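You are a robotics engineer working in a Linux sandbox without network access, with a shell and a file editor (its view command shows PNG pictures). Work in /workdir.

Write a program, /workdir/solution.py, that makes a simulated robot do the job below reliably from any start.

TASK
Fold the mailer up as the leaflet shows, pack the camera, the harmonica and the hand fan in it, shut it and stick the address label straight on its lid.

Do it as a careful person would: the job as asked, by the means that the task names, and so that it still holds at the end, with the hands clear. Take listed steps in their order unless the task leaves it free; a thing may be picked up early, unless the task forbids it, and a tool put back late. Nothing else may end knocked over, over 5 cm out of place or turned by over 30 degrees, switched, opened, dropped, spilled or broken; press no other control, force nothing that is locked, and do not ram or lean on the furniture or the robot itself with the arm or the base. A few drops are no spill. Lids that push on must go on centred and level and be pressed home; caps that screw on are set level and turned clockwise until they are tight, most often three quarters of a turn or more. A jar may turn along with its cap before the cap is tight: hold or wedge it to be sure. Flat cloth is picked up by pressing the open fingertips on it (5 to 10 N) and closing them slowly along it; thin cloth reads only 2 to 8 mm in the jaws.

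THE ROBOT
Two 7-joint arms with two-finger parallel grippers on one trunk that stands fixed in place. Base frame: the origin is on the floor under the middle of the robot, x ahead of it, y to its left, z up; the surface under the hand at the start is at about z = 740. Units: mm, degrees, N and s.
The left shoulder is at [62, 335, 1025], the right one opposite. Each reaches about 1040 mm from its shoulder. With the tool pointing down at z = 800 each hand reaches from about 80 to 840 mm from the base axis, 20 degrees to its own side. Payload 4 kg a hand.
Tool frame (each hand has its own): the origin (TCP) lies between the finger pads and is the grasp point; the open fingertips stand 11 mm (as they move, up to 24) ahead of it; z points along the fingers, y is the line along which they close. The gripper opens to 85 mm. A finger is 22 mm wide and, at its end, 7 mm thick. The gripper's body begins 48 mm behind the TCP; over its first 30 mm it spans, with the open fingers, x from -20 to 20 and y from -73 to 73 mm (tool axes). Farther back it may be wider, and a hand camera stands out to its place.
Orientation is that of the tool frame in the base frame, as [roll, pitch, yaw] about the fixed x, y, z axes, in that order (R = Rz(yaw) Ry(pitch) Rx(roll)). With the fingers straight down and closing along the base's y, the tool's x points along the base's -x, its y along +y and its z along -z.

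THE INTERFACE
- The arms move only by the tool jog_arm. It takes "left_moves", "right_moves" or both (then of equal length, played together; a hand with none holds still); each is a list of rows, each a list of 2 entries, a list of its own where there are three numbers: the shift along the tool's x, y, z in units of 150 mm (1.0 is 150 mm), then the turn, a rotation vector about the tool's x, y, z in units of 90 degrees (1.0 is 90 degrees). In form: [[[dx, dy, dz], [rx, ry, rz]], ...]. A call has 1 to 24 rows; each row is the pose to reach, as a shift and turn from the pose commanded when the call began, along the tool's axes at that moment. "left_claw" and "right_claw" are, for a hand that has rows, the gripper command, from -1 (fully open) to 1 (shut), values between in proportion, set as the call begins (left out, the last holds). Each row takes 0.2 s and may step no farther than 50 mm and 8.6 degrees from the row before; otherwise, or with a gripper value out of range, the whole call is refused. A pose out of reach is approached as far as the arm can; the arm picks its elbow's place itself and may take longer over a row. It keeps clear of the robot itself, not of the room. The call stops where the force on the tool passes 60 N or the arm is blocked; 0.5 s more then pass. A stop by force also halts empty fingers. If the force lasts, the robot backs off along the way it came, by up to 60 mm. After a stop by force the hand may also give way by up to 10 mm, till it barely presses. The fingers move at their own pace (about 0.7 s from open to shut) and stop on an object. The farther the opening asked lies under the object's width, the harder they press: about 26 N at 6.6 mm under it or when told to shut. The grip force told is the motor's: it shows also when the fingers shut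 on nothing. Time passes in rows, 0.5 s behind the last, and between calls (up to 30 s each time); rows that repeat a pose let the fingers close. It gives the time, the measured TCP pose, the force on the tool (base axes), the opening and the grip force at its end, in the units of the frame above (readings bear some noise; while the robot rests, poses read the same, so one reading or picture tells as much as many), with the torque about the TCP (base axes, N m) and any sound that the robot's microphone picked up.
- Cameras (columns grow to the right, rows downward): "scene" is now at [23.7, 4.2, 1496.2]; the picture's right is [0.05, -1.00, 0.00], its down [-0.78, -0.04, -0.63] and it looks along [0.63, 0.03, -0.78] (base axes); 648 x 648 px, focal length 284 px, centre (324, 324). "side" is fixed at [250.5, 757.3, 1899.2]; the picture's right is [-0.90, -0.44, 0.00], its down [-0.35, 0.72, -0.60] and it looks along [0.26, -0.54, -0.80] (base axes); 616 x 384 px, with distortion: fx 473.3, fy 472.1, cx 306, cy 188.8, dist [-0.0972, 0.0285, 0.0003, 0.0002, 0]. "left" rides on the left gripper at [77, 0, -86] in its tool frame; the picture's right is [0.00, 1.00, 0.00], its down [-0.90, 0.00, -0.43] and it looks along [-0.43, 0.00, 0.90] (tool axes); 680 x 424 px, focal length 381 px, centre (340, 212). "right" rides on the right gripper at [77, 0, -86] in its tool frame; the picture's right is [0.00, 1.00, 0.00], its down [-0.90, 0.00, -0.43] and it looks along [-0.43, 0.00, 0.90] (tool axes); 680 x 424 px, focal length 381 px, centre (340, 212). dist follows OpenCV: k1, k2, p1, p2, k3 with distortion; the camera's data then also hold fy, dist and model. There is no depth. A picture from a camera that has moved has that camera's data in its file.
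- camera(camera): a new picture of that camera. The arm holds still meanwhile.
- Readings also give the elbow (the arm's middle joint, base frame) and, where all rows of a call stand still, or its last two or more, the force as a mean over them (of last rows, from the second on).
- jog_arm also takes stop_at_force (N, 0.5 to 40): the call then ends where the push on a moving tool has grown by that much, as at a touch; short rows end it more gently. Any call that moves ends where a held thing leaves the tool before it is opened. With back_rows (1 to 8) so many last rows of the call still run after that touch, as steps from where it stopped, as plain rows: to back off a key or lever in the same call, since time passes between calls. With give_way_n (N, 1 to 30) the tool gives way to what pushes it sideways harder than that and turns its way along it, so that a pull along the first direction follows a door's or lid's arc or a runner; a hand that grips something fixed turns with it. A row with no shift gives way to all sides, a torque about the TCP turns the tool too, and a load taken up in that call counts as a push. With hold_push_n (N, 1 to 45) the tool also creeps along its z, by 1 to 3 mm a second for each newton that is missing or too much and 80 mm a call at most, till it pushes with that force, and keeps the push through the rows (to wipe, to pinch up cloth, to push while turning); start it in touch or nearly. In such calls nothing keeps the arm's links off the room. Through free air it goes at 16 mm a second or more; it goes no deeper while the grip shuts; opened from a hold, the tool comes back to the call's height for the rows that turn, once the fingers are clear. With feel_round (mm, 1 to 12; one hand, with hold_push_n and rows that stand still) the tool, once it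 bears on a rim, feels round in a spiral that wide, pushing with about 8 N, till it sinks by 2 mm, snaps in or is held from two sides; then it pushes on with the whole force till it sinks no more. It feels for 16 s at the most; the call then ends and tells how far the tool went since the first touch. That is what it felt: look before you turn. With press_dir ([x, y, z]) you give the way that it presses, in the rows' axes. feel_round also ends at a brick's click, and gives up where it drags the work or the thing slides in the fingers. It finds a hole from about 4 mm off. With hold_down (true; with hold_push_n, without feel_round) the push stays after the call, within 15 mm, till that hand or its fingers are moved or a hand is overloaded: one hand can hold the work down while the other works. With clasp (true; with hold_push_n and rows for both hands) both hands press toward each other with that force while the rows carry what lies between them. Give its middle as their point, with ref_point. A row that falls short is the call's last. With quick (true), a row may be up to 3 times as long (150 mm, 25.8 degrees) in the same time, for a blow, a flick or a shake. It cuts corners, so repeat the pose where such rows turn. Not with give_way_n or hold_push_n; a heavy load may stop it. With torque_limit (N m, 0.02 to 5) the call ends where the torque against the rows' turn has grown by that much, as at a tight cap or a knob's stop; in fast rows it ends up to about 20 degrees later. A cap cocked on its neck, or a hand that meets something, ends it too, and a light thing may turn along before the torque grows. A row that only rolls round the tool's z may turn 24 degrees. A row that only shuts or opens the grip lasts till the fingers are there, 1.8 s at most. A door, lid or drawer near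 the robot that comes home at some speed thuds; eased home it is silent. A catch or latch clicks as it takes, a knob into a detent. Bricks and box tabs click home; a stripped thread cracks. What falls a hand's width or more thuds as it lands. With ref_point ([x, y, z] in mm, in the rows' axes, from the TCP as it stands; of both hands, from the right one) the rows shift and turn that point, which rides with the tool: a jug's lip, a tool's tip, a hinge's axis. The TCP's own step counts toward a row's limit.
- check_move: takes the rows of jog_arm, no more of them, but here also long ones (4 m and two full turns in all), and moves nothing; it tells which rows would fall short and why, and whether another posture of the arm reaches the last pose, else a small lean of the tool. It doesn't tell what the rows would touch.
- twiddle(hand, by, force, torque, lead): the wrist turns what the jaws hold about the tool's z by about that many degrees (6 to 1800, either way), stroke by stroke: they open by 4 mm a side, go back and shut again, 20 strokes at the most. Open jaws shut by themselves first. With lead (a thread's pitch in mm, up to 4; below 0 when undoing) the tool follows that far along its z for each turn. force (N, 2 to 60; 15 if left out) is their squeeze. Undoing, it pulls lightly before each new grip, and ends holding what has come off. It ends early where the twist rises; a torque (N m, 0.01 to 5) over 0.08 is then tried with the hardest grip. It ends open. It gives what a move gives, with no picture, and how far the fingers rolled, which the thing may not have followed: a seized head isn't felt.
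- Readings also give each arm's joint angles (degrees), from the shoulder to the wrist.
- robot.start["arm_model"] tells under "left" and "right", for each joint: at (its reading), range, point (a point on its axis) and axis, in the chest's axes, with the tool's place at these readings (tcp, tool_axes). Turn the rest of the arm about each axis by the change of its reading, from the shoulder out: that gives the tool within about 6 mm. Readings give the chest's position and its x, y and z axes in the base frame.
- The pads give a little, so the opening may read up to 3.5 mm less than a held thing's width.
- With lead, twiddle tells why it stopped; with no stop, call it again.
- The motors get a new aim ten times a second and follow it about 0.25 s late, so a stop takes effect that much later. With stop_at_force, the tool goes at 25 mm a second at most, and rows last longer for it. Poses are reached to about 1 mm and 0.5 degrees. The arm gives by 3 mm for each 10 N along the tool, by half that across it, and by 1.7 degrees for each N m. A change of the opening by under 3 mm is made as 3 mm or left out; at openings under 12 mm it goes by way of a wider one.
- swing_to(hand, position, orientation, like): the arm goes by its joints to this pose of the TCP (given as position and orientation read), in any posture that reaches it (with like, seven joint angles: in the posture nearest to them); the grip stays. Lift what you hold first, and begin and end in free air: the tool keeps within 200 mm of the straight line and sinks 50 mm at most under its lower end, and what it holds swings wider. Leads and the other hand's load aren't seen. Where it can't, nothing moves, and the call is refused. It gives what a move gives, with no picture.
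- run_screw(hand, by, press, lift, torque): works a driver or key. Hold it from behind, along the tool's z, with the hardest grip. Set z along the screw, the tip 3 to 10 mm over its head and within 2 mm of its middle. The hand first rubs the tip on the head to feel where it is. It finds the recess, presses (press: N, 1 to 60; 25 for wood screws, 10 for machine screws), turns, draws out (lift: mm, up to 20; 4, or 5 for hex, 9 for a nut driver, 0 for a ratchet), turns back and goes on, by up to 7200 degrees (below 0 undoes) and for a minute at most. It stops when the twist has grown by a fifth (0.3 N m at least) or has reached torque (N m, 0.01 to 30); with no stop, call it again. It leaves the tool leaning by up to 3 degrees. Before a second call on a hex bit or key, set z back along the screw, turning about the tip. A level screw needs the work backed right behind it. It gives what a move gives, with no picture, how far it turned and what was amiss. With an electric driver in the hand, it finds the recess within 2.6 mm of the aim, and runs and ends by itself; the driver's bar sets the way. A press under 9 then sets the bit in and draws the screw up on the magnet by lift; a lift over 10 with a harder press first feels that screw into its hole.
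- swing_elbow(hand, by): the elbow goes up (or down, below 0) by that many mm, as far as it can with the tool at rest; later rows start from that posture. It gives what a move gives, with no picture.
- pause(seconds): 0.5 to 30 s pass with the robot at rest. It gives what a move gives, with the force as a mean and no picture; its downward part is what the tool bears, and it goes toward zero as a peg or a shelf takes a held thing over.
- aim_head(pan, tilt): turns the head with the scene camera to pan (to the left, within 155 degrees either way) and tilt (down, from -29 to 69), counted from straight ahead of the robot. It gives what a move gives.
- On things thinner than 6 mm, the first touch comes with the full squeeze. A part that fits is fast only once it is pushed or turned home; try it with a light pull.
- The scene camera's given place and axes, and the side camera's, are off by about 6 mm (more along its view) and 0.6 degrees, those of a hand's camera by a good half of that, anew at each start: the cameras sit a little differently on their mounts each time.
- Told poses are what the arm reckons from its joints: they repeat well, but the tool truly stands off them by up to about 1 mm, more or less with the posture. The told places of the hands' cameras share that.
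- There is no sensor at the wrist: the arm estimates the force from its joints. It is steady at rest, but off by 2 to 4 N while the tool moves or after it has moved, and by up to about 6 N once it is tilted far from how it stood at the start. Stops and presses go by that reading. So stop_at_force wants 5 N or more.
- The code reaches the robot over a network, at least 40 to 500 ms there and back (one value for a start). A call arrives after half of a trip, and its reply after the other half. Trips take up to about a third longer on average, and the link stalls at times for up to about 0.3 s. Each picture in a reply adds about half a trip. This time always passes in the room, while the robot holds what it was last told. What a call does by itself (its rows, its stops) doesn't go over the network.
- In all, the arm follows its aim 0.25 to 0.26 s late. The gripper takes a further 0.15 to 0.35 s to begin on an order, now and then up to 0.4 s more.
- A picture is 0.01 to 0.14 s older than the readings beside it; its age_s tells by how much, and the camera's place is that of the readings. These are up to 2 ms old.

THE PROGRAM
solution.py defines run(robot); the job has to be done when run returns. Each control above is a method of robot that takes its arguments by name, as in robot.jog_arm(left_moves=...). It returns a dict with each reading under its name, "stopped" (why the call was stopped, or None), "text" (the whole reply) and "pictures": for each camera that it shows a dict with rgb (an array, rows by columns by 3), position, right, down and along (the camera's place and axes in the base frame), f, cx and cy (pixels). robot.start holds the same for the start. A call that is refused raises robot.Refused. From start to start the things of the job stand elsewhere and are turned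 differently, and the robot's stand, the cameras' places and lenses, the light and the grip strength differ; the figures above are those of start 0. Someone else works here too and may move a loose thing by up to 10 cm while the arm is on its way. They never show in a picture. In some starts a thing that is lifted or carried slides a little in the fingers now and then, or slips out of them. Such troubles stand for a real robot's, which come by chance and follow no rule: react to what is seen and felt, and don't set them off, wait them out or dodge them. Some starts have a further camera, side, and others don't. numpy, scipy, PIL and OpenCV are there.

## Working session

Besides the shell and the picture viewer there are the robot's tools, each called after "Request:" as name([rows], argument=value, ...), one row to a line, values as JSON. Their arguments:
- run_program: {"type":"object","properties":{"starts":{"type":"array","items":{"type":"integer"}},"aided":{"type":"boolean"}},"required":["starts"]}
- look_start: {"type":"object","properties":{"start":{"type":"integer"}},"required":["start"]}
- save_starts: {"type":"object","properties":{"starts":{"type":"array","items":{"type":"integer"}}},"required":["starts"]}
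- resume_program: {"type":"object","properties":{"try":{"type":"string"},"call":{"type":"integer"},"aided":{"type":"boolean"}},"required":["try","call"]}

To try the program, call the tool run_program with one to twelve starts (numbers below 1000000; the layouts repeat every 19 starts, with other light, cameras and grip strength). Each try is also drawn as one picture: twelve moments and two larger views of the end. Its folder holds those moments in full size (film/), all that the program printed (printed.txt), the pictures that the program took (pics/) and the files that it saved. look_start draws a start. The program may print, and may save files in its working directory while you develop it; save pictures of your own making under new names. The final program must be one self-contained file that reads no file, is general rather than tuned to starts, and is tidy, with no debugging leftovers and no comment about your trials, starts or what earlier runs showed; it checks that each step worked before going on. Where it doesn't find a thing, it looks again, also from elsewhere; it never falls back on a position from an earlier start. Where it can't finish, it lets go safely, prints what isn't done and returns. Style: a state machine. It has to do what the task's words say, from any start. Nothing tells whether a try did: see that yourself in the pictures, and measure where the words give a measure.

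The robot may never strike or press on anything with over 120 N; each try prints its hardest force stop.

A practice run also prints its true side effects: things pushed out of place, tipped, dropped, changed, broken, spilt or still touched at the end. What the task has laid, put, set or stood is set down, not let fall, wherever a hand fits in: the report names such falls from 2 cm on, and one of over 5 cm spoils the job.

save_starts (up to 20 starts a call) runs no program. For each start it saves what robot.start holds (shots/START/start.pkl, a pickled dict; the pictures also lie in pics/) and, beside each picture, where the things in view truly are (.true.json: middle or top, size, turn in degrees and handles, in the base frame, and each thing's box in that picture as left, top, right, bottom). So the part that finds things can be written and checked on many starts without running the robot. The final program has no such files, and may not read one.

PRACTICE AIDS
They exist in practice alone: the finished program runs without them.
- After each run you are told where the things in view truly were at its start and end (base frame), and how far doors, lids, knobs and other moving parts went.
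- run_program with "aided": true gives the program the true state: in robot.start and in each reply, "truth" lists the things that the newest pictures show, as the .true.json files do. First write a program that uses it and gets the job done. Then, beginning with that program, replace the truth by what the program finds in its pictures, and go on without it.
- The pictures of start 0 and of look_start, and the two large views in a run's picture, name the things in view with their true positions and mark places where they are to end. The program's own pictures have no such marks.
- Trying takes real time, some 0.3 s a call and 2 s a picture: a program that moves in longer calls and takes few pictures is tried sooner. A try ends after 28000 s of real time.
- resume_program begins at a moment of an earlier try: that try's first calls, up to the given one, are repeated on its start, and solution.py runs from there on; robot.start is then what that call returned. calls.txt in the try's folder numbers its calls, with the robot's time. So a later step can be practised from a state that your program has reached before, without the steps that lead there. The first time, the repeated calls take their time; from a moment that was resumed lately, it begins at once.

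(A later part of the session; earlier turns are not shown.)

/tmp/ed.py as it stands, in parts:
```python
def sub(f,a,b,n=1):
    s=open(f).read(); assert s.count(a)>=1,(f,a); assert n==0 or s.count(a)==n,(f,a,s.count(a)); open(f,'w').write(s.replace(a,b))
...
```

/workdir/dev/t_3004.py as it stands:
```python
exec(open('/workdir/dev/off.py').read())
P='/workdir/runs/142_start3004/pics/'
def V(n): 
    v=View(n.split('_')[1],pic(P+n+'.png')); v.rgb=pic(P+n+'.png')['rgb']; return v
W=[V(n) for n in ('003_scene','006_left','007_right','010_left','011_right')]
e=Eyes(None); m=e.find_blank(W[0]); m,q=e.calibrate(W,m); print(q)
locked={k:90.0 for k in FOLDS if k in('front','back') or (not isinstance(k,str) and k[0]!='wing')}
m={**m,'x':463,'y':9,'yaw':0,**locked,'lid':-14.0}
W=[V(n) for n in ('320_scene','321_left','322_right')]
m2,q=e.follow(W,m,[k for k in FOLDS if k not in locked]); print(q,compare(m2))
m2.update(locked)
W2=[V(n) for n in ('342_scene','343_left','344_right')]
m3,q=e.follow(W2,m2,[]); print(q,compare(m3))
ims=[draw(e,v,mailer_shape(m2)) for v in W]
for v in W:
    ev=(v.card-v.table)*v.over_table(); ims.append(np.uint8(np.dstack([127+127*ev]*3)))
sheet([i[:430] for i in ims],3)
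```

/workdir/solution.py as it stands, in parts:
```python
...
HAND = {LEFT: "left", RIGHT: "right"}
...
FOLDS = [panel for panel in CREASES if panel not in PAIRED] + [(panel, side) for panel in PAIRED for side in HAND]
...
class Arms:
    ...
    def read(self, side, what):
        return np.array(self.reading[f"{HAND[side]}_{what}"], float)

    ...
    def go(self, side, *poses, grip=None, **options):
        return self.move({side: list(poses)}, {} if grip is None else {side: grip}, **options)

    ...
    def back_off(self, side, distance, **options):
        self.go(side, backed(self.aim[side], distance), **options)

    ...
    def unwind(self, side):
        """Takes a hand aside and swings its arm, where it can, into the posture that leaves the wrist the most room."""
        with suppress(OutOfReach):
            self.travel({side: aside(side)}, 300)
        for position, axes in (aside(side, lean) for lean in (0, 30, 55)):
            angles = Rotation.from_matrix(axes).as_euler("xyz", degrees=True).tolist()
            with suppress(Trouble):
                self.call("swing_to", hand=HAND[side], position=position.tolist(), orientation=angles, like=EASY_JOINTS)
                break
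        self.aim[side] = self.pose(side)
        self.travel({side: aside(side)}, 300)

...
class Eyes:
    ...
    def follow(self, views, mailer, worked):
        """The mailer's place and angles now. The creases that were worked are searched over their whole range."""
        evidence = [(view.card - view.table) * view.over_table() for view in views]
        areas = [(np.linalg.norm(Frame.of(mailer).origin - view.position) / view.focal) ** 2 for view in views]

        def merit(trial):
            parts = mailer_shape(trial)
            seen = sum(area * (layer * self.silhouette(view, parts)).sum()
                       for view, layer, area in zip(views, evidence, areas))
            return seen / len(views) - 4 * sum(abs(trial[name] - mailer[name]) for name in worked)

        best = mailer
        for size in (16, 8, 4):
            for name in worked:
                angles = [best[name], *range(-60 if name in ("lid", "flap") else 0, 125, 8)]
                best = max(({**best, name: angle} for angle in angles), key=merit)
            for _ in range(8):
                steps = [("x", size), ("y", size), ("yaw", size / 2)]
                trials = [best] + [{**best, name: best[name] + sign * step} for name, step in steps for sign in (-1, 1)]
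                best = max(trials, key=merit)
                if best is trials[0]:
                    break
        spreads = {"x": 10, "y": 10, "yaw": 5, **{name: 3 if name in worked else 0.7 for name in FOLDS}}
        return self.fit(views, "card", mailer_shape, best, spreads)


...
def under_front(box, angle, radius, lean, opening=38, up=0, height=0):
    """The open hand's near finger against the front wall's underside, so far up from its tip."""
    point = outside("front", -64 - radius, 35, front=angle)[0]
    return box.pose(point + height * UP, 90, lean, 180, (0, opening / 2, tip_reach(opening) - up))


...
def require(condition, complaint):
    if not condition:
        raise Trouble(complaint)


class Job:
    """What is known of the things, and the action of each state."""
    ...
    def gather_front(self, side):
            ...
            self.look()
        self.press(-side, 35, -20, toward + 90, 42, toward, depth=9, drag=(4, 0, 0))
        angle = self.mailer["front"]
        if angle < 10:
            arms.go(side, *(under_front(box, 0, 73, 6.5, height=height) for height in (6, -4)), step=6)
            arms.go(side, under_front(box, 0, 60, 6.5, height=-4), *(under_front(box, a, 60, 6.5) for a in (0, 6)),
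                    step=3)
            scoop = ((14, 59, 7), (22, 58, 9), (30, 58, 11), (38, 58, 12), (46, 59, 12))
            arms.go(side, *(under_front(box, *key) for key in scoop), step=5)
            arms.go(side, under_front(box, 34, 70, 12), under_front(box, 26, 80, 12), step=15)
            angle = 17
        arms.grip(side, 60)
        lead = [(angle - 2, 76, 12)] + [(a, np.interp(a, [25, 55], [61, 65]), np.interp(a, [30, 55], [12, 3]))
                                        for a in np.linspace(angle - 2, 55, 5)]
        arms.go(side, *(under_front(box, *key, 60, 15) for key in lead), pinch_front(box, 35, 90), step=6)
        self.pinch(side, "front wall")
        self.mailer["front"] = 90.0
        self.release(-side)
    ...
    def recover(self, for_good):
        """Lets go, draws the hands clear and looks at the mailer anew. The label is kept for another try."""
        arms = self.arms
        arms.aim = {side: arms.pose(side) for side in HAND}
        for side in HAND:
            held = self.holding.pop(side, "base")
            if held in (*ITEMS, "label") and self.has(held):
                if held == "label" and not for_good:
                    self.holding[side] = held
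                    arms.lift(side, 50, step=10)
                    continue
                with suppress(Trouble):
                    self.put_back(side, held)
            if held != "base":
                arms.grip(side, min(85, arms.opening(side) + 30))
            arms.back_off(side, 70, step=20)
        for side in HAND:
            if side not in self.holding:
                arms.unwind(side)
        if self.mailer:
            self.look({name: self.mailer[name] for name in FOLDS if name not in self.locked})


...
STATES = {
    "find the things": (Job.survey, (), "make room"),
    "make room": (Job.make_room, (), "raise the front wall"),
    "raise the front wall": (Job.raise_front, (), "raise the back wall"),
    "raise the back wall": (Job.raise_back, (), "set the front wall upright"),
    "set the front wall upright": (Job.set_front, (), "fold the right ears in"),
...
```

```bash
cd /workdir && cat dev/ed.py && cat > /tmp/e.py <<'EOF'
exec(open('/workdir/dev/ed.py').read())
sub(C,'''range(-60 if name in ("lid", "flap") else 0, 125, 8)''','''range(-60 if name == "lid" else 0, 125, 8)''')
sub(J,'''            arms.back_off(side, 70, step=20)
        for side in HAND:
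            if side not in self.holding:''','''            with suppress(OutOfReach):
                arms.back_off(side, 70, step=20)
        for side in HAND:
            if side not in self.holding:''')
sub(J,'''            arms.go(side, *(under_front(box, *key) for key in scoop), step=5)
''','''            caught = arms.go(side, *(under_front(box, *key) for key in scoop), step=5, stop_at_force=28)
            require(not caught, "the front wall does not slide up the finger")
''')
EOF
python3 /tmp/e.py && diff -r src /tmp/src_v4; cat > dev/z.py <<'EOF'
_init2=Job.__init__
def _made(self,robot):
    _init2(self,robot)
    self.eyes.mounts=pickle.loads(zlib.decompress(base64.b64decode(MOUNTS)))
    self.locked={k:90.0 for k in FOLDS if k in('front','back') or (not isinstance(k,str) and k[0]!='wing')}
    self.mailer={**dict.fromkeys(FOLDS,0.0),'x':463.,'y':9.,'yaw':0.,**self.locked,'lid':-15.0,'flap':-18.0}
    self.label={'x':595.,'y':304.,'yaw':4.}
    for k in list(STATES):
        if k=='fold the right wing': break
        STATES[k]=STATES.pop(k)
_late=run
def run(robot):
    Job.__init__=_made
    _late(robot)
EOF
python3 - <<'EOF'
exec(open('/workdir/dev/t_3004.py').read().split("ims=")[0])
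import base64,zlib
os.system('python3 /workdir/dev/b.py tries=6')
open('/workdir/solution.py','a').write('\nMOUNTS=%r\n'%base64.b64encode(zlib.compress(pickle.dumps(e.mounts)))+open('/workdir/dev/z.py').read())
EOF
```

```text
def sub(f,a,b,n=1):
    s=open(f).read(); assert s.count(a)>=1,(f,a); assert n==0 or s.count(a)==n,(f,a,s.count(a)); open(f,'w').write(s.replace(a,b))
def between(f,a,b,new):
    s=open(f).read(); i=s.index(a); j=s.index(b,i); open(f,'w').write(s[:i]+new+s[j:])
A,B,C,D,J=['/workdir/src/%s.py'%n for n in ('a_base','b_arms','c_eyes','d_poses','e_job')]
diff -r src/c_eyes.py /tmp/src_v4/c_eyes.py
311c311
<                 angles = [best[name], *range(-60 if name == "lid" else 0, 125, 8)]
---
>                 angles = [best[name], *range(-60 if name in ("lid", "flap") else 0, 125, 8)]
diff -r src/e_job.py /tmp/src_v4/e_job.py
201,202c201
<             caught = arms.go(side, *(under_front(box, *key) for key in scoop), step=5, stop_at_force=28)
<             require(not caught, "the front wall does not slide up the finger")
---
>             arms.go(side, *(under_front(box, *key) for key in scoop), step=5)
805,806c804
<             with suppress(OutOfReach):
<                 arms.back_off(side, 70, step=20)
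---
>             arms.back_off(side, 70, step=20)
0.7466135458167331
0.7712082262210797 [463 9 -0.3] lid=-16
0.779639175257732 [463 9 -0.3] lid=-16 Rwing=4
```

Request:
resume_program(try="142_start3004", call=309)

```text
start 3004: the program ran to its end; ended at 805 s after 137 calls; force stops 0; side effects: none; picture: runs/146_start3004/film.png
truly, at the start (base frame, mm): mailer middle [373.0, -15.0, 741.0], turned -89.0 degrees; camera middle [422.0, -415.0, 750.0], turned -77.0 degrees; mailer inside top [377.0, -15.0, 743.0], turned -89.0 degrees; harmonica middle [704.0, -291.0, 749.0], turned 48.0 degrees; hand fan middle [559.0, -345.0, 748.0], turned -129.0 degrees; address label middle [595.0, 304.0, 815.0], turned -86.0 degrees; mailer right inner wall middle [377.0, -228.0, 741.0], turned to 0.0 degrees (shut 90.0, open 0.0); mailer right back ear middle [473.0, -142.0, 741.0], turned to 0.0 degrees (shut 90.0, open 0.0); mailer left back ear middle [467.0, 116.0, 741.0], turned to 0.0 degrees (shut 90.0, open 0.0); mailer right lid wing middle [571.0, -129.0, 741.0], turned to 0.0 degrees (shut 90.0, open 0.0); mailer right wall top middle [376.0, -191.0, 741.0], turned to 0.0 degrees (shut 90.0, open 0.0); mailer left outer wall middle [370.0, 123.0, 741.0], turned to 0.0 degrees (shut 90.0, open 0.0); mailer back wall middle [471.0, -13.0, 741.0], turned to -0.0 degrees (shut 90.0, open 0.0); mailer left wall top middle [369.0, 161.0, 741.0], turned to 0.0 degrees (shut 90.0, open 0.0); mailer left lid wing middle [566.0, 107.0, 741.0], turned to 0.0 degrees (shut 90.0, open 0.0); mailer right outer wall middle [376.0, -153.0, 741.0], turned to 0.0 degrees (shut 90.0, open 0.0)
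truly, at the end (base frame, mm): mailer middle [464.0, 10.0, 741.0], turned -90.0 degrees; camera middle [464.0, 38.0, 753.0], turned 0.0 degrees; mailer inside top [468.0, 10.0, 743.0], turned -90.0 degrees; harmonica middle [461.0, -24.0, 752.0], turned 180.0 degrees; hand fan middle [451.0, 12.0, 771.0], turned -87.0 degrees; address label middle [470.0, 10.0, 810.0], turned -91.0 degrees; mailer right wall top middle [464.0, -90.0, 810.0], turned to 92.1 degrees (shut 90.0, open 0.0); mailer left wall top middle [464.0, 111.0, 811.0], turned to 90.2 degrees (shut 90.0, open 0.0); mailer right outer wall middle [464.0, -93.0, 776.0], turned to 89.6 degrees (shut 90.0, open 0.0); mailer right lid wing middle [465.0, -80.0, 782.0], turned to 93.9 degrees (shut 90.0, open 0.0); mailer left outer wall middle [464.0, 114.0, 776.0], turned to 89.6 degrees (shut 90.0, open 0.0); mailer left lid wing middle [465.0, 101.0, 782.0], turned to 93.4 degrees (shut 90.0, open 0.0); mailer right front ear middle [428.0, -90.0, 775.0], turned to 89.6 degrees (shut 90.0, open 0.0); mailer left front ear middle [429.0, 111.0, 775.0], turned to 89.6 degrees (shut 90.0, open 0.0); mailer right inner wall middle [464.0, -86.0, 776.0], turned to 87.3 degrees (shut 90.0, open 0.0); mailer left inner wall middle [464.0, 107.0, 776.0], turned to 89.2 degrees (shut 90.0, open 0.0)
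truly, parts that move: mailer right inner wall turns from 90 (shut) to 0 (open) degrees: 0 at the start, -0.2 to 99.7 on the way, 87.3 at the end; mailer right back ear turns from 90 (shut) to 0 (open) degrees: 0 at the start, -3 to 90 on the way, 89.6 at the end; mailer left back ear turns from 90 (shut) to 0 (open) degrees: 0 at the start, -3 to 90 on the way, 89.6 at the end; mailer right lid wing turns from 90 (shut) to 0 (open) degrees: 0 at the start, 0 to 167.7 on the way, 93.9 at the end; mailer right wall top turns from 90 (shut) to 0 (open) degrees: 0 at the start, -0.2 to 99.3 on the way, 92.1 at the end; mailer left outer wall turns from 90 (shut) to 0 (open) degrees: 0 at the start, 0 to 90.4 on the way, 89.6 at the end; mailer back wall turns from 90 (shut) to 0 (open) degrees: -0 at the start, -0 to 91.1 on the way, 90.6 at the end; mailer left wall top turns from 90 (shut) to 0 (open) degrees: 0 at the start, -1.3 to 98.8 on the way, 90.2 at the end
  #117 [464 10 -0.1] Rwing=94
  #134 [464 10 -0.1] Rwing=94
FAILS ['fold the right wing: a hand could not reach its pose']
```

```bash
cd /workdir && python3 dev/b.py final && cp -r src /tmp/src_v5 && python3 -c "import ast;ast.parse(open('solution.py').read())" && awk 'length>120' solution.py | wc -l && wc solution.py
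```

```text
0
 1852 11277 94116 solution.py
```

Request:
run_program(starts=[3012,3013,3014,3015,3016,3017,3018,3019,3020,4009,4011])

```text
start 3012: the program ran to its end; ended at 890 s after 414 calls; force stops 0; side effects: none; picture: runs/147_start3012/film.png
truly, at the start (base frame, mm): mailer middle [477.0, 24.0, 741.0], turned -111.0 degrees; camera middle [802.0, -273.0, 750.0], turned -94.0 degrees; mailer inside top [481.0, 23.0, 743.0], turned -111.0 degrees; harmonica middle [650.0, -218.0, 749.0], turned -143.0 degrees; hand fan middle [525.0, -373.0, 748.0], turned 104.0 degrees; address label middle [414.0, 405.0, 815.0], turned -68.0 degrees; mailer left wall top middle [539.0, 189.0, 741.0], turned to 0.0 degrees (shut 90.0, open 0.0); mailer left outer wall middle [525.0, 154.0, 741.0], turned to 0.0 degrees (shut 90.0, open 0.0); mailer left inner wall middle [552.0, 224.0, 741.0], turned to 0.0 degrees (shut 90.0, open 0.0); mailer left front ear middle [431.0, 179.0, 741.0], turned to -0.0 degrees (shut 90.0, open 0.0); mailer left back ear middle [613.0, 111.0, 741.0], turned to 0.0 degrees (shut 90.0, open 0.0); mailer right back ear middle [522.0, -130.0, 741.0], turned to 0.0 degrees (shut 90.0, open 0.0); mailer right inner wall middle [402.0, -175.0, 741.0], turned to 0.0 degrees (shut 90.0, open 0.0); mailer right wall top middle [415.0, -140.0, 741.0], turned to 0.0 degrees (shut 90.0, open 0.0); mailer front wall middle [385.0, 59.0, 741.0], turned to 0.0 degrees (shut 90.0, open 0.0); mailer right outer wall middle [428.0, -105.0, 741.0], turned to 0.0 degrees (shut 90.0, open 0.0)
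truly, at the end (base frame, mm): mailer middle [463.0, 8.0, 741.0], turned -91.0 degrees; camera middle [466.0, 35.0, 753.0], turned -1.0 degrees; mailer inside top [467.0, 8.0, 743.0], turned -91.0 degrees; harmonica middle [466.0, -27.0, 752.0], turned 0.0 degrees; hand fan middle [452.0, 11.0, 771.0], turned 92.0 degrees; address label middle [467.0, 9.0, 810.0], turned -90.0 degrees; mailer right wall top middle [462.0, -93.0, 810.0], turned to 91.4 degrees (shut 90.0, open 0.0); mailer left wall top middle [465.0, 108.0, 811.0], turned to 89.9 degrees (shut 90.0, open 0.0); mailer right outer wall middle [462.0, -96.0, 776.0], turned to 89.6 degrees (shut 90.0, open 0.0); mailer right lid wing middle [463.0, -82.0, 782.0], turned to 95.4 degrees (shut 90.0, open 0.0); mailer left outer wall middle [465.0, 111.0, 776.0], turned to 89.6 degrees (shut 90.0, open 0.0); mailer left lid wing middle [466.0, 97.0, 782.0], turned to 94.9 degrees (shut 90.0, open 0.0); mailer right front ear middle [427.0, -92.0, 775.0], turned to 89.6 degrees (shut 90.0, open 0.0); mailer left front ear middle [429.0, 108.0, 775.0], turned to 89.6 degrees (shut 90.0, open 0.0); mailer right inner wall middle [462.0, -89.0, 776.0], turned to 88.0 degrees (shut 90.0, open 0.0); mailer left inner wall middle [465.0, 104.0, 777.0], turned to 89.5 degrees (shut 90.0, open 0.0)
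truly, parts that move: mailer left wall top turns from 90 (shut) to 0 (open) degrees: 0 at the start, -1.1 to 98.6 on the way, 89.9 at the end; mailer left outer wall turns from 90 (shut) to 0 (open) degrees: 0 at the start, 0 to 90.4 on the way, 89.6 at the end; mailer left inner wall turns from 90 (shut) to 0 (open) degrees: 0 at the start, 0 to 108.3 on the way, 89.5 at the end; mailer left front ear turns from 90 (shut) to 0 (open) degrees: -0 at the start, -78.6 to 170.5 on the way, 89.6 at the end; mailer left back ear turns from 90 (shut) to 0 (open) degrees: 0 at the start, -2.9 to 90 on the way, 89.6 at the end; mailer right back ear turns from 90 (shut) to 0 (open) degrees: 0 at the start, -2.9 to 90 on the way, 89.6 at the end; mailer right inner wall turns from 90 (shut) to 0 (open) degrees: 0 at the start, -0.2 to 107.4 on the way, 88 at the end; mailer right wall top turns from 90 (shut) to 0 (open) degrees: 0 at the start, -0.1 to 99.4 on the way, 91.4 at the end

start 3013: the program ran to its end; ended at 775 s after 417 calls; force stops 0; side effects: none; picture: runs/147_start3013/film.png
truly, at the start (base frame, mm): mailer middle [554.0, 13.0, 741.0], turned -41.0 degrees; camera middle [572.0, -248.0, 750.0], turned -179.0 degrees; mailer inside top [557.0, 16.0, 743.0], turned -41.0 degrees; harmonica middle [621.0, -343.0, 749.0], turned 55.0 degrees; hand fan middle [741.0, -315.0, 748.0], turned 103.0 degrees; address label middle [663.0, 395.0, 815.0], turned -109.0 degrees; mailer left back ear middle [521.0, 171.0, 741.0], turned to 0.0 degrees (shut 90.0, open 0.0); mailer left outer wall middle [450.0, 103.0, 741.0], turned to 0.0 degrees (shut 90.0, open 0.0); mailer left wall top middle [421.0, 128.0, 741.0], turned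 to 0.0 degrees (shut 90.0, open 0.0); mailer left lid wing middle [594.0, 238.0, 741.0], turned to 0.0 degrees (shut 90.0, open 0.0); mailer back wall middle [619.0, 87.0, 741.0], turned to -0.0 degrees (shut 90.0, open 0.0); mailer left inner wall middle [393.0, 153.0, 741.0], turned to 0.0 degrees (shut 90.0, open 0.0); mailer lid middle [682.0, 160.0, 741.0], turned to -0.0 degrees (shut 90.0, open 0.0); mailer left front ear middle [393.0, 24.0, 741.0], turned to -0.0 degrees (shut 90.0, open 0.0); mailer front wall middle [490.0, -61.0, 741.0], turned to 0.0 degrees (shut 90.0, open 0.0); mailer tuck flap middle [744.0, 231.0, 741.0], turned to -0.0 degrees (shut 90.0, open 0.0)
truly, at the end (base frame, mm): mailer middle [469.0, 1.0, 741.0], turned -90.0 degrees; camera middle [470.0, 26.0, 753.0], turned 180.0 degrees; mailer inside top [473.0, 1.0, 743.0], turned -90.0 degrees; harmonica middle [470.0, -35.0, 752.0], turned 180.0 degrees; hand fan middle [460.0, 3.0, 771.0], turned 90.0 degrees; address label middle [467.0, 0.0, 810.0], turned -89.0 degrees; mailer left wall top middle [469.0, 101.0, 811.0], turned to 89.3 degrees (shut 90.0, open 0.0); mailer right wall top middle [468.0, -99.0, 810.0], turned to 90.8 degrees (shut 90.0, open 0.0); mailer left lid wing middle [470.0, 92.0, 782.0], turned to 92.1 degrees (shut 90.0, open 0.0); mailer left outer wall middle [469.0, 105.0, 776.0], turned to 89.6 degrees (shut 90.0, open 0.0); mailer right outer wall middle [468.0, -102.0, 776.0], turned to 89.6 degrees (shut 90.0, open 0.0); mailer right lid wing middle [469.0, -89.0, 782.0], turned to 93.3 degrees (shut 90.0, open 0.0); mailer left front ear middle [434.0, 101.0, 775.0], turned to 89.6 degrees (shut 90.0, open 0.0); mailer right front ear middle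 [433.0, -99.0, 775.0], turned to 89.6 degrees (shut 90.0, open 0.0); mailer left inner wall middle [469.0, 97.0, 777.0], turned to 90.1 degrees (shut 90.0, open 0.0); mailer right inner wall middle [468.0, -95.0, 776.0], turned to 88.6 degrees (shut 90.0, open 0.0)
truly, parts that move: mailer left back ear turns from 90 (shut) to 0 (open) degrees: 0 at the start, -2.8 to 90 on the way, 89.6 at the end; mailer left outer wall turns from 90 (shut) to 0 (open) degrees: 0 at the start, 0 to 90.4 on the way, 89.6 at the end; mailer left wall top turns from 90 (shut) to 0 (open) degrees: 0 at the start, -1.1 to 98.4 on the way, 89.3 at the end; mailer left lid wing turns from 90 (shut) to 0 (open) degrees: 0 at the start, 0 to 164.1 on the way, 92.1 at the end; mailer back wall turns from 90 (shut) to 0 (open) degrees: -0 at the start, -0 to 91.1 on the way, 90.6 at the end; mailer left inner wall turns from 90 (shut) to 0 (open) degrees: 0 at the start, 0 to 107.1 on the way, 90.1 at the end; mailer lid turns from 90 (shut) to 0 (open) degrees: -0 at the start, -16.3 to 91.5 on the way, 91.5 at the end; mailer left front ear turns from 90 (shut) to 0 (open) degrees: -0 at the start, -78 to 169.3 on the way, 89.6 at the end

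start 3014: the program ran to its end; ended at 827 s after 399 calls; force stops 0; side effects: none; picture: runs/147_start3014/film.png
truly, at the start (base frame, mm): mailer middle [536.0, -117.0, 741.0], turned -85.0 degrees; camera middle [709.0, -342.0, 750.0], turned -167.0 degrees; mailer inside top [540.0, -116.0, 743.0], turned -85.0 degrees; harmonica middle [476.0, -480.0, 749.0], turned -35.0 degrees; hand fan middle [592.0, -492.0, 748.0], turned 104.0 degrees; address label middle [521.0, 295.0, 815.0], turned -58.0 degrees; mailer left inner wall middle [518.0, 96.0, 741.0], turned to 0.0 degrees (shut 90.0, open 0.0); mailer left wall top middle [521.0, 58.0, 741.0], turned to 0.0 degrees (shut 90.0, open 0.0); mailer left outer wall middle [524.0, 21.0, 741.0], turned to 0.0 degrees (shut 90.0, open 0.0); mailer left back ear middle [622.0, 20.0, 741.0], turned to 0.0 degrees (shut 90.0, open 0.0); mailer left front ear middle [428.0, 4.0, 741.0], turned to -0.0 degrees (shut 90.0, open 0.0); mailer right inner wall middle [553.0, -329.0, 741.0], turned to 0.0 degrees (shut 90.0, open 0.0); label feeder middle [554.0, 315.0, 777.0], turned -58.0 degrees; mailer left lid wing middle [722.0, 17.0, 741.0], turned to 0.0 degrees (shut 90.0, open 0.0); mailer right wall top middle [550.0, -292.0, 741.0], turned to 0.0 degrees (shut 90.0, open 0.0); mailer right front ear middle [449.0, -253.0, 741.0], turned to -0.0 degrees (shut 90.0, open 0.0)
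truly, at the end (base frame, mm): mailer middle [460.0, 8.0, 741.0], turned -91.0 degrees; camera middle [463.0, 34.0, 753.0], turned -1.0 degrees; mailer inside top [464.0, 8.0, 743.0], turned -91.0 degrees; harmonica middle [463.0, -29.0, 752.0], turned -1.0 degrees; hand fan middle [449.0, 11.0, 771.0], turned 91.0 degrees; address label middle [464.0, 6.0, 810.0], turned -90.0 degrees; mailer right wall top middle [459.0, -92.0, 811.0], turned to 88.2 degrees (shut 90.0, open 0.0); mailer left wall top middle [461.0, 108.0, 811.0], turned to 89.7 degrees (shut 90.0, open 0.0); mailer right outer wall middle [459.0, -96.0, 776.0], turned to 89.6 degrees (shut 90.0, open 0.0); mailer right lid wing middle [460.0, -82.0, 782.0], turned to 93.8 degrees (shut 90.0, open 0.0); mailer left outer wall middle [461.0, 112.0, 776.0], turned to 89.6 degrees (shut 90.0, open 0.0); mailer left lid wing middle [462.0, 98.0, 782.0], turned to 93.7 degrees (shut 90.0, open 0.0); mailer right front ear middle [424.0, -92.0, 775.0], turned to 89.6 degrees (shut 90.0, open 0.0); mailer left front ear middle [426.0, 108.0, 775.0], turned to 89.6 degrees (shut 90.0, open 0.0); mailer right inner wall middle [459.0, -88.0, 777.0], turned to 91.2 degrees (shut 90.0, open 0.0); mailer left inner wall middle [461.0, 104.0, 777.0], turned to 89.7 degrees (shut 90.0, open 0.0)
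truly, parts that move: mailer left inner wall turns from 90 (shut) to 0 (open) degrees: 0 at the start, 0 to 106.6 on the way, 89.7 at the end; mailer left wall top turns from 90 (shut) to 0 (open) degrees: 0 at the start, -1.1 to 98.7 on the way, 89.7 at the end; mailer left outer wall turns from 90 (shut) to 0 (open) degrees: 0 at the start, 0 to 90.4 on the way, 89.6 at the end; mailer left back ear turns from 90 (shut) to 0 (open) degrees: 0 at the start, -2.9 to 90 on the way, 89.6 at the end; mailer left front ear turns from 90 (shut) to 0 (open) degrees: -0 at the start, -78.7 to 170.3 on the way, 89.6 at the end; mailer right inner wall turns from 90 (shut) to 0 (open) degrees: 0 at the start, -0.2 to 101.7 on the way, 91.2 at the end; mailer left lid wing turns from 90 (shut) to 0 (open) degrees: 0 at the start, 0 to 166.2 on the way, 93.7 at the end; mailer right wall top turns from 90 (shut) to 0 (open) degrees: 0 at the start, -0.2 to 98.7 on the way, 88.2 at the end

start 3015: the program ran to its end; ended at 851 s after 471 calls; force stops 0; side effects: none; picture: runs/147_start3015/film.png
truly, at the start (base frame, mm): mailer middle [505.0, -29.0, 741.0], turned -90.0 degrees; camera middle [814.0, -415.0, 750.0], turned 115.0 degrees; mailer inside top [509.0, -29.0, 743.0], turned -90.0 degrees; harmonica middle [621.0, -341.0, 749.0], turned -19.0 degrees; hand fan middle [853.0, -231.0, 748.0], turned -142.0 degrees; address label middle [713.0, 365.0, 815.0], turned -94.0 degrees; mailer right inner wall middle [504.0, -242.0, 741.0], turned to 0.0 degrees (shut 90.0, open 0.0); mailer left front ear middle [409.0, 100.0, 741.0], turned to -0.0 degrees (shut 90.0, open 0.0); mailer left outer wall middle [506.0, 109.0, 741.0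], turned to 0.0 degrees (shut 90.0, open 0.0); mailer right wall top middle [504.0, -205.0, 741.0], turned to 0.0 degrees (shut 90.0, open 0.0); mailer left wall top middle [506.0, 147.0, 741.0], turned to 0.0 degrees (shut 90.0, open 0.0); mailer front wall middle [407.0, -29.0, 741.0], turned to 0.0 degrees (shut 90.0, open 0.0); mailer left inner wall middle [507.0, 184.0, 741.0], turned to 0.0 degrees (shut 90.0, open 0.0); mailer right outer wall middle [505.0, -167.0, 741.0], turned to 0.0 degrees (shut 90.0, open 0.0); mailer left back ear middle [603.0, 99.0, 741.0], turned to 0.0 degrees (shut 90.0, open 0.0); mailer right back ear middle [602.0, -159.0, 741.0], turned to 0.0 degrees (shut 90.0, open 0.0)
truly, at the end (base frame, mm): mailer middle [494.0, 6.0, 741.0], turned -89.0 degrees; camera middle [497.0, 33.0, 753.0], turned -180.0 degrees; mailer inside top [498.0, 7.0, 743.0], turned -89.0 degrees; harmonica middle [499.0, -28.0, 752.0], turned 1.0 degrees; hand fan middle [484.0, 6.0, 771.0], turned -90.0 degrees; address label middle [713.0, 365.0, 815.0], turned -94.0 degrees; mailer left lid wing middle [539.0, 97.0, 877.0], turned to 93.3 degrees (shut 90.0, open 0.0); mailer right lid wing middle [541.0, -83.0, 877.0], turned to 93.9 degrees (shut 90.0, open 0.0); mailer tuck flap middle [555.0, 7.0, 959.0], turned to 43.5 degrees (shut 90.0, open 0.0); mailer left wall top middle [493.0, 107.0, 811.0], turned to 89.6 degrees (shut 90.0, open 0.0); mailer right wall top middle [495.0, -94.0, 811.0], turned to 89.2 degrees (shut 90.0, open 0.0); mailer left outer wall middle [493.0, 110.0, 776.0], turned to 89.6 degrees (shut 90.0, open 0.0); mailer lid middle [565.0, 7.0, 872.0], turned to -8.3 degrees (shut 90.0, open 0.0); mailer right outer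 wall middle [495.0, -97.0, 776.0], turned to 89.6 degrees (shut 90.0, open 0.0); mailer left front ear middle [458.0, 106.0, 775.0], turned to 89.7 degrees (shut 90.0, open 0.0); mailer left inner wall middle [493.0, 103.0, 777.0], turned to 89.8 degrees (shut 90.0, open 0.0)
truly, parts that move: mailer right inner wall turns from 90 (shut) to 0 (open) degrees: 0 at the start, 0 to 106.8 on the way, 90.2 at the end; mailer left front ear turns from 90 (shut) to 0 (open) degrees: -0 at the start, -78.7 to 172 on the way, 89.7 at the end; mailer left outer wall turns from 90 (shut) to 0 (open) degrees: 0 at the start, 0 to 90.4 on the way, 89.6 at the end; mailer right wall top turns from 90 (shut) to 0 (open) degrees: 0 at the start, 0 to 98.7 on the way, 89.2 at the end; mailer left wall top turns from 90 (shut) to 0 (open) degrees: 0 at the start, -1.1 to 98 on the way, 89.6 at the end; mailer front wall turns from 90 (shut) to 0 (open) degrees: 0 at the start, -0.3 to 161.4 on the way, 90 at the end; mailer left inner wall turns from 90 (shut) to 0 (open) degrees: 0 at the start, 0 to 106.1 on the way, 89.8 at the end; mailer right outer wall turns from 90 (shut) to 0 (open) degrees: 0 at the start, 0 to 90.4 on the way, 89.6 at the end
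Stopped because a hand could not reach its pose. Not done: shut the lid, peel the label, lay the label on, press the label down.

start 3016: the program ran to its end; ended at 823 s after 425 calls; force stops 0; side effects: none; picture: runs/147_start3016/film.png
truly, at the start (base frame, mm): mailer middle [568.0, 44.0, 741.0], turned -80.0 degrees; camera middle [524.0, -340.0, 750.0], turned 52.0 degrees; mailer inside top [572.0, 45.0, 743.0], turned -80.0 degrees; harmonica middle [686.0, -276.0, 749.0], turned -158.0 degrees; hand fan middle [658.0, -452.0, 748.0], turned -44.0 degrees; address label middle [453.0, 379.0, 815.0], turned -106.0 degrees; mailer left front ear middle [450.0, 154.0, 741.0], turned to -0.0 degrees (shut 90.0, open 0.0); mailer front wall middle [471.0, 27.0, 741.0], turned to 0.0 degrees (shut 90.0, open 0.0); mailer left outer wall middle [544.0, 180.0, 741.0], turned to 0.0 degrees (shut 90.0, open 0.0); mailer left wall top middle [537.0, 217.0, 741.0], turned to 0.0 degrees (shut 90.0, open 0.0); mailer left inner wall middle [531.0, 254.0, 741.0], turned to 0.0 degrees (shut 90.0, open 0.0); label feeder middle [489.0, 368.0, 777.0], turned -106.0 degrees; mailer left back ear middle [641.0, 188.0, 741.0], turned to 0.0 degrees (shut 90.0, open 0.0); mailer back wall middle [665.0, 61.0, 741.0], turned to -0.0 degrees (shut 90.0, open 0.0); mailer right front ear middle [495.0, -100.0, 741.0], turned to -0.0 degrees (shut 90.0, open 0.0); mailer right inner wall middle [605.0, -166.0, 741.0], turned to 0.0 degrees (shut 90.0, open 0.0)
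truly, at the end (base frame, mm): mailer middle [465.0, 7.0, 741.0], turned -90.0 degrees; camera middle [465.0, 33.0, 753.0], turned -180.0 degrees; mailer inside top [469.0, 7.0, 743.0], turned -90.0 degrees; harmonica middle [469.0, -27.0, 752.0], turned 1.0 degrees; hand fan middle [455.0, 5.0, 771.0], turned -90.0 degrees; address label middle [463.0, 6.0, 810.0], turned -89.0 degrees; mailer left wall top middle [464.0, 107.0, 811.0], turned to 89.6 degrees (shut 90.0, open 0.0); mailer right wall top middle [466.0, -94.0, 810.0], turned to 91.2 degrees (shut 90.0, open 0.0); mailer left outer wall middle [464.0, 110.0, 776.0], turned to 89.6 degrees (shut 90.0, open 0.0); mailer right outer wall middle [466.0, -97.0, 776.0], turned to 89.6 degrees (shut 90.0, open 0.0); mailer left lid wing middle [465.0, 98.0, 782.0], turned to 92.3 degrees (shut 90.0, open 0.0); mailer right lid wing middle [467.0, -84.0, 782.0], turned to 93.3 degrees (shut 90.0, open 0.0); mailer right front ear middle [430.0, -94.0, 775.0], turned to 89.6 degrees (shut 90.0, open 0.0); mailer left front ear middle [429.0, 106.0, 775.0], turned to 89.6 degrees (shut 90.0, open 0.0); mailer left inner wall middle [464.0, 103.0, 777.0], turned to 89.8 degrees (shut 90.0, open 0.0); mailer right inner wall middle [466.0, -90.0, 776.0], turned to 88.2 degrees (shut 90.0, open 0.0)
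truly, parts that move: mailer left front ear turns from 90 (shut) to 0 (open) degrees: -0 at the start, -77.1 to 165.7 on the way, 89.6 at the end; mailer front wall turns from 90 (shut) to 0 (open) degrees: 0 at the start, 0 to 160.9 on the way, 89.4 at the end; mailer left outer wall turns from 90 (shut) to 0 (open) degrees: 0 at the start, 0 to 90.4 on the way, 89.6 at the end; mailer left wall top turns from 90 (shut) to 0 (open) degrees: 0 at the start, -1 to 98.8 on the way, 89.6 at the end; mailer left inner wall turns from 90 (shut) to 0 (open) degrees: 0 at the start, 0 to 108.1 on the way, 89.8 at the end; mailer left back ear turns from 90 (shut) to 0 (open) degrees: 0 at the start, -3.4 to 90 on the way, 89.6 at the end; mailer back wall turns from 90 (shut) to 0 (open) degrees: -0 at the start, -0 to 91.1 on the way, 90.6 at the end; mailer right front ear turns from 90 (shut) to 0 (open) degrees: -0 at the start, -77.1 to 172 on the way, 89.6 at the end

start 3017: the program ran to its end; ended at 920 s after 414 calls; force stops 0; side effects: none; picture: runs/147_start3017/film.png
truly, at the start (base frame, mm): mailer middle [511.0, -111.0, 741.0], turned -75.0 degrees; camera middle [534.0, -526.0, 750.0], turned 28.0 degrees; mailer inside top [515.0, -110.0, 743.0], turned -75.0 degrees; harmonica middle [771.0, -255.0, 749.0], turned -160.0 degrees; hand fan middle [818.0, -376.0, 748.0], turned -127.0 degrees; address label middle [555.0, 316.0, 815.0], turned -71.0 degrees; mailer left wall top middle [466.0, 60.0, 741.0], turned to 0.0 degrees (shut 90.0, open 0.0); mailer left inner wall middle [457.0, 96.0, 741.0], turned to 0.0 degrees (shut 90.0, open 0.0); mailer left outer wall middle [476.0, 23.0, 741.0], turned to 0.0 degrees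 (shut 90.0, open 0.0); mailer left front ear middle [384.0, -11.0, 741.0], turned to -0.0 degrees (shut 90.0, open 0.0); mailer left back ear middle [572.0, 39.0, 741.0], turned to 0.0 degrees (shut 90.0, open 0.0); mailer front wall middle [416.0, -135.0, 741.0], turned to 0.0 degrees (shut 90.0, open 0.0); mailer right inner wall middle [565.0, -317.0, 741.0], turned to 0.0 degrees (shut 90.0, open 0.0); mailer back wall middle [606.0, -86.0, 741.0], turned to -0.0 degrees (shut 90.0, open 0.0); mailer left lid wing middle [671.0, 53.0, 741.0], turned to 0.0 degrees (shut 90.0, open 0.0); mailer right wall top middle [555.0, -281.0, 741.0], turned to 0.0 degrees (shut 90.0, open 0.0)
truly, at the end (base frame, mm): mailer middle [463.0, 9.0, 741.0], turned -88.0 degrees; camera middle [464.0, 34.0, 753.0], turned -178.0 degrees; mailer inside top [467.0, 9.0, 743.0], turned -88.0 degrees; harmonica middle [468.0, -25.0, 752.0], turned 2.0 degrees; hand fan middle [454.0, 8.0, 771.0], turned -88.0 degrees; address label middle [460.0, 9.0, 810.0], turned -88.0 degrees; mailer left wall top middle [460.0, 109.0, 811.0], turned to 90.0 degrees (shut 90.0, open 0.0); mailer right wall top middle [465.0, -91.0, 811.0], turned to 88.9 degrees (shut 90.0, open 0.0); mailer left outer wall middle [460.0, 113.0, 776.0], turned to 89.6 degrees (shut 90.0, open 0.0); mailer left lid wing middle [461.0, 99.0, 782.0], turned to 95.6 degrees (shut 90.0, open 0.0); mailer right outer wall middle [465.0, -94.0, 776.0], turned to 89.6 degrees (shut 90.0, open 0.0); mailer right lid wing middle [466.0, -81.0, 782.0], turned to 94.3 degrees (shut 90.0, open 0.0); mailer right front ear middle [430.0, -92.0, 775.0], turned to 89.6 degrees (shut 90.0, open 0.0); mailer left front ear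 middle [424.0, 108.0, 775.0], turned to 89.6 degrees (shut 90.0, open 0.0); mailer left inner wall middle [460.0, 105.0, 777.0], turned to 89.4 degrees (shut 90.0, open 0.0); mailer right inner wall middle [465.0, -87.0, 777.0], turned to 90.5 degrees (shut 90.0, open 0.0)
truly, parts that move: mailer left wall top turns from 90 (shut) to 0 (open) degrees: 0 at the start, -1.1 to 98.9 on the way, 90 at the end; mailer left inner wall turns from 90 (shut) to 0 (open) degrees: 0 at the start, 0 to 108.4 on the way, 89.4 at the end; mailer left outer wall turns from 90 (shut) to 0 (open) degrees: 0 at the start, 0 to 90.4 on the way, 89.6 at the end; mailer left front ear turns from 90 (shut) to 0 (open) degrees: -0 at the start, -77.7 to 168.4 on the way, 89.6 at the end; mailer left back ear turns from 90 (shut) to 0 (open) degrees: 0 at the start, -2.2 to 90 on the way, 89.6 at the end; mailer front wall turns from 90 (shut) to 0 (open) degrees: 0 at the start, 0 to 161.1 on the way, 89.4 at the end; mailer right inner wall turns from 90 (shut) to 0 (open) degrees: 0 at the start, -0.2 to 106.1 on the way, 90.5 at the end; mailer back wall turns from 90 (shut) to 0 (open) degrees: -0 at the start, -0 to 91.1 on the way, 90.6 at the end

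start 3018: the program ran to its end; ended at 832 s after 435 calls; force stops 0; side effects: none; picture: runs/147_start3018/film.png
truly, at the start (base frame, mm): mailer middle [558.0, -21.0, 741.0], turned -81.0 degrees; camera middle [472.0, -376.0, 750.0], turned -57.0 degrees; mailer inside top [561.0, -21.0, 743.0], turned -81.0 degrees; harmonica middle [590.0, -376.0, 749.0], turned 67.0 degrees; hand fan middle [703.0, -282.0, 748.0], turned 92.0 degrees; address label middle [529.0, 433.0, 815.0], turned -70.0 degrees; mailer left outer wall middle [537.0, 115.0, 741.0], turned to 0.0 degrees (shut 90.0, open 0.0); mailer left wall top middle [531.0, 153.0, 741.0], turned to 0.0 degrees (shut 90.0, open 0.0); mailer left front ear middle [442.0, 91.0, 741.0], turned to -0.0 degrees (shut 90.0, open 0.0); mailer left back ear middle [634.0, 121.0, 741.0], turned to 0.0 degrees (shut 90.0, open 0.0); mailer left inner wall middle [525.0, 189.0, 741.0], turned to 0.0 degrees (shut 90.0, open 0.0); mailer front wall middle [460.0, -36.0, 741.0], turned to 0.0 degrees (shut 90.0, open 0.0); mailer back wall middle [655.0, -6.0, 741.0], turned to -0.0 degrees (shut 90.0, open 0.0); mailer right front ear middle [481.0, -163.0, 741.0], turned to -0.0 degrees (shut 90.0, open 0.0); mailer right inner wall middle [590.0, -232.0, 741.0], turned to 0.0 degrees (shut 90.0, open 0.0); mailer right wall top middle [584.0, -195.0, 741.0], turned to 0.0 degrees (shut 90.0, open 0.0)
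truly, at the end (base frame, mm): mailer middle [466.0, 8.0, 741.0], turned -90.0 degrees; camera middle [469.0, 35.0, 753.0], turned 0.0 degrees; mailer inside top [470.0, 8.0, 743.0], turned -90.0 degrees; harmonica middle [468.0, -27.0, 752.0], turned 180.0 degrees; hand fan middle [453.0, 11.0, 771.0], turned 92.0 degrees; address label middle [464.0, 7.0, 810.0], turned -90.0 degrees; mailer right wall top middle [466.0, -93.0, 810.0], turned to 91.7 degrees (shut 90.0, open 0.0); mailer left wall top middle [467.0, 108.0, 811.0], turned to 89.4 degrees (shut 90.0, open 0.0); mailer right outer wall middle [466.0, -96.0, 776.0], turned to 89.6 degrees (shut 90.0, open 0.0); mailer right lid wing middle [467.0, -83.0, 782.0], turned to 93.1 degrees (shut 90.0, open 0.0); mailer left outer wall middle [467.0, 111.0, 776.0], turned to 89.6 degrees (shut 90.0, open 0.0); mailer left lid wing middle [468.0, 98.0, 782.0], turned to 93.4 degrees (shut 90.0, open 0.0); mailer right front ear middle [430.0, -92.0, 775.0], turned to 89.6 degrees (shut 90.0, open 0.0); mailer left front ear middle [431.0, 108.0, 775.0], turned to 89.6 degrees (shut 90.0, open 0.0); mailer right inner wall middle [466.0, -89.0, 776.0], turned to 87.7 degrees (shut 90.0, open 0.0); mailer left inner wall middle [467.0, 104.0, 777.0], turned to 90.0 degrees (shut 90.0, open 0.0)
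truly, parts that move: mailer left outer wall turns from 90 (shut) to 0 (open) degrees: 0 at the start, 0 to 90.4 on the way, 89.6 at the end; mailer left wall top turns from 90 (shut) to 0 (open) degrees: 0 at the start, -1.2 to 98.7 on the way, 89.4 at the end; mailer left front ear turns from 90 (shut) to 0 (open) degrees: -0 at the start, -77 to 170.3 on the way, 89.6 at the end; mailer left back ear turns from 90 (shut) to 0 (open) degrees: 0 at the start, -2.3 to 90 on the way, 89.6 at the end; mailer left inner wall turns from 90 (shut) to 0 (open) degrees: 0 at the start, -0.1 to 108.8 on the way, 90 at the end; mailer front wall turns from 90 (shut) to 0 (open) degrees: 0 at the start, 0 to 160.9 on the way, 89.4 at the end; mailer back wall turns from 90 (shut) to 0 (open) degrees: -0 at the start, -0 to 91.1 on the way, 90.6 at the end; mailer right front ear turns from 90 (shut) to 0 (open) degrees: -0 at the start, -77 to 168.6 on the way, 89.6 at the end

start 3019: the program ran to its end; ended at 834 s after 410 calls; force stops 0; side effects: none; picture: runs/147_start3019/film.png
truly, at the start (base frame, mm): mailer middle [553.0, 98.0, 741.0], turned -121.0 degrees; camera middle [383.0, -189.0, 750.0], turned 70.0 degrees; mailer inside top [557.0, 96.0, 743.0], turned -121.0 degrees; harmonica middle [440.0, -339.0, 749.0], turned 68.0 degrees; hand fan middle [601.0, -383.0, 748.0], turned -161.0 degrees; address label middle [618.0, 420.0, 815.0], turned -71.0 degrees; mailer front wall middle [469.0, 148.0, 741.0], turned to 0.0 degrees (shut 90.0, open 0.0); mailer left front ear middle [536.0, 258.0, 741.0], turned to -0.0 degrees (shut 90.0, open 0.0); mailer left outer wall middle [624.0, 216.0, 741.0], turned to 0.0 degrees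 (shut 90.0, open 0.0); mailer left wall top middle [643.0, 249.0, 741.0], turned to 0.0 degrees (shut 90.0, open 0.0); mailer right inner wall middle [444.0, -85.0, 741.0], turned to 0.0 degrees (shut 90.0, open 0.0); mailer left inner wall middle [663.0, 281.0, 741.0], turned to 0.0 degrees (shut 90.0, open 0.0); mailer right front ear middle [404.0, 37.0, 741.0], turned to -0.0 degrees (shut 90.0, open 0.0); mailer back wall middle [638.0, 47.0, 741.0], turned to -0.0 degrees (shut 90.0, open 0.0); mailer left back ear middle [703.0, 159.0, 741.0], turned to 0.0 degrees (shut 90.0, open 0.0); mailer right wall top middle [463.0, -53.0, 741.0], turned to 0.0 degrees (shut 90.0, open 0.0)
truly, at the end (base frame, mm): mailer middle [468.0, 12.0, 741.0], turned -90.0 degrees; camera middle [470.0, 37.0, 753.0], turned 180.0 degrees; mailer inside top [472.0, 12.0, 743.0], turned -90.0 degrees; harmonica middle [470.0, -23.0, 752.0], turned -180.0 degrees; hand fan middle [457.0, 13.0, 771.0], turned -89.0 degrees; address label middle [473.0, 16.0, 810.0], turned -89.0 degrees; mailer right wall top middle [468.0, -89.0, 810.0], turned to 92.9 degrees (shut 90.0, open 0.0); mailer left wall top middle [468.0, 112.0, 811.0], turned to 89.0 degrees (shut 90.0, open 0.0); mailer right outer wall middle [468.0, -92.0, 776.0], turned to 89.6 degrees (shut 90.0, open 0.0); mailer right lid wing middle [469.0, -79.0, 782.0], turned to 93.5 degrees (shut 90.0, open 0.0); mailer left outer wall middle [468.0, 115.0, 776.0], turned to 89.6 degrees (shut 90.0, open 0.0); mailer left lid wing middle [469.0, 102.0, 782.0], turned to 94.2 degrees (shut 90.0, open 0.0); mailer right front ear middle [433.0, -88.0, 775.0], turned to 89.6 degrees (shut 90.0, open 0.0); mailer left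 front ear middle [433.0, 112.0, 775.0], turned to 89.6 degrees (shut 90.0, open 0.0); mailer right inner wall middle [468.0, -85.0, 776.0], turned to 86.5 degrees (shut 90.0, open 0.0); mailer left inner wall middle [468.0, 108.0, 777.0], turned to 90.4 degrees (shut 90.0, open 0.0)
truly, parts that move: mailer front wall turns from 90 (shut) to 0 (open) degrees: 0 at the start, 0 to 161.3 on the way, 89.4 at the end; mailer left front ear turns from 90 (shut) to 0 (open) degrees: -0 at the start, -78.3 to 170.2 on the way, 89.6 at the end; mailer left outer wall turns from 90 (shut) to 0 (open) degrees: 0 at the start, 0 to 90.4 on the way, 89.6 at the end; mailer left wall top turns from 90 (shut) to 0 (open) degrees: 0 at the start, -1.3 to 98.8 on the way, 89 at the end; mailer right inner wall turns from 90 (shut) to 0 (open) degrees: 0 at the start, -0.1 to 100.4 on the way, 86.5 at the end; mailer left inner wall turns from 90 (shut) to 0 (open) degrees: 0 at the start, 0 to 108.4 on the way, 90.4 at the end; mailer right front ear turns from 90 (shut) to 0 (open) degrees: -0 at the start, -78.3 to 167.8 on the way, 89.6 at the end; mailer back wall turns from 90 (shut) to 0 (open) degrees: -0 at the start, -0 to 91.1 on the way, 90.6 at the end

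start 3020: the program ran to its end; ended at 776 s after 396 calls; force stops 0; side effects: none; picture: runs/147_start3020/film.png
truly, at the start (base frame, mm): mailer middle [478.0, 45.0, 741.0], turned -92.0 degrees; camera middle [452.0, -350.0, 750.0], turned 123.0 degrees; mailer inside top [482.0, 45.0, 743.0], turned -92.0 degrees; harmonica middle [566.0, -276.0, 749.0], turned -61.0 degrees; hand fan middle [787.0, -295.0, 748.0], turned 117.0 degrees; address label middle [469.0, 398.0, 815.0], turned -85.0 degrees; mailer left outer wall middle [484.0, 183.0, 741.0], turned to 0.0 degrees (shut 90.0, open 0.0); mailer left wall top middle [485.0, 220.0, 741.0], turned to 0.0 degrees (shut 90.0, open 0.0); mailer left inner wall middle [487.0, 258.0, 741.0], turned to 0.0 degrees (shut 90.0, open 0.0); mailer left back ear middle [580.0, 170.0, 741.0], turned to 0.0 degrees (shut 90.0, open 0.0); mailer right inner wall middle [470.0, -168.0, 741.0], turned to 0.0 degrees (shut 90.0, open 0.0); mailer left front ear middle [386.0, 177.0, 741.0], turned to -0.0 degrees (shut 90.0, open 0.0); mailer right wall top middle [471.0, -131.0, 741.0], turned to 0.0 degrees (shut 90.0, open 0.0); label feeder middle [507.0, 401.0, 777.0], turned -85.0 degrees; mailer back wall middle [577.0, 41.0, 741.0], turned to -0.0 degrees (shut 90.0, open 0.0); mailer left lid wing middle [679.0, 155.0, 741.0], turned to 0.0 degrees (shut 90.0, open 0.0)
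truly, at the end (base frame, mm): mailer middle [458.0, 5.0, 741.0], turned -90.0 degrees; camera middle [461.0, 31.0, 753.0], turned 180.0 degrees; mailer inside top [462.0, 5.0, 743.0], turned -90.0 degrees; harmonica middle [462.0, -30.0, 752.0], turned 0.0 degrees; hand fan middle [452.0, 9.0, 771.0], turned 90.0 degrees; address label middle [455.0, 4.0, 810.0], turned -90.0 degrees; mailer right wall top middle [457.0, -95.0, 810.0], turned to 93.0 degrees (shut 90.0, open 0.0); mailer left wall top middle [458.0, 105.0, 811.0], turned to 89.2 degrees (shut 90.0, open 0.0); mailer right outer wall middle [457.0, -98.0, 776.0], turned to 89.6 degrees (shut 90.0, open 0.0); mailer right lid wing middle [458.0, -84.0, 782.0], turned to 95.4 degrees (shut 90.0, open 0.0); mailer right front ear middle [422.0, -95.0, 775.0], turned to 89.6 degrees (shut 90.0, open 0.0); mailer left outer wall middle [458.0, 109.0, 776.0], turned to 89.6 degrees (shut 90.0, open 0.0); mailer left lid wing middle [459.0, 95.0, 782.0], turned to 94.7 degrees (shut 90.0, open 0.0); mailer right inner wall middle [457.0, -91.0, 776.0], turned to 86.4 degrees (shut 90.0, open 0.0); mailer left front ear middle [422.0, 105.0, 775.0], turned to 89.6 degrees (shut 90.0, open 0.0); mailer left inner wall middle [458.0, 102.0, 777.0], turned to 90.2 degrees (shut 90.0, open 0.0)
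truly, parts that move: mailer left outer wall turns from 90 (shut) to 0 (open) degrees: 0 at the start, 0 to 90.4 on the way, 89.6 at the end; mailer left wall top turns from 90 (shut) to 0 (open) degrees: 0 at the start, -1.2 to 98.7 on the way, 89.2 at the end; mailer left inner wall turns from 90 (shut) to 0 (open) degrees: 0 at the start, -0.1 to 104.6 on the way, 90.2 at the end; mailer left back ear turns from 90 (shut) to 0 (open) degrees: 0 at the start, -2.8 to 90 on the way, 89.6 at the end; mailer right inner wall turns from 90 (shut) to 0 (open) degrees: 0 at the start, -0.3 to 102.9 on the way, 86.4 at the end; mailer left front ear turns from 90 (shut) to 0 (open) degrees: -0 at the start, -78.8 to 168.1 on the way, 89.6 at the end; mailer right wall top turns from 90 (shut) to 0 (open) degrees: 0 at the start, -0.2 to 98.9 on the way, 93 at the end; mailer back wall turns from 90 (shut) to 0 (open) degrees: -0 at the start, -0 to 91.1 on the way, 90.6 at the end

start 4009: the program ran to its end; ended at 863 s after 402 calls; force stops 0; side effects: none; picture: runs/147_start4009/film.png
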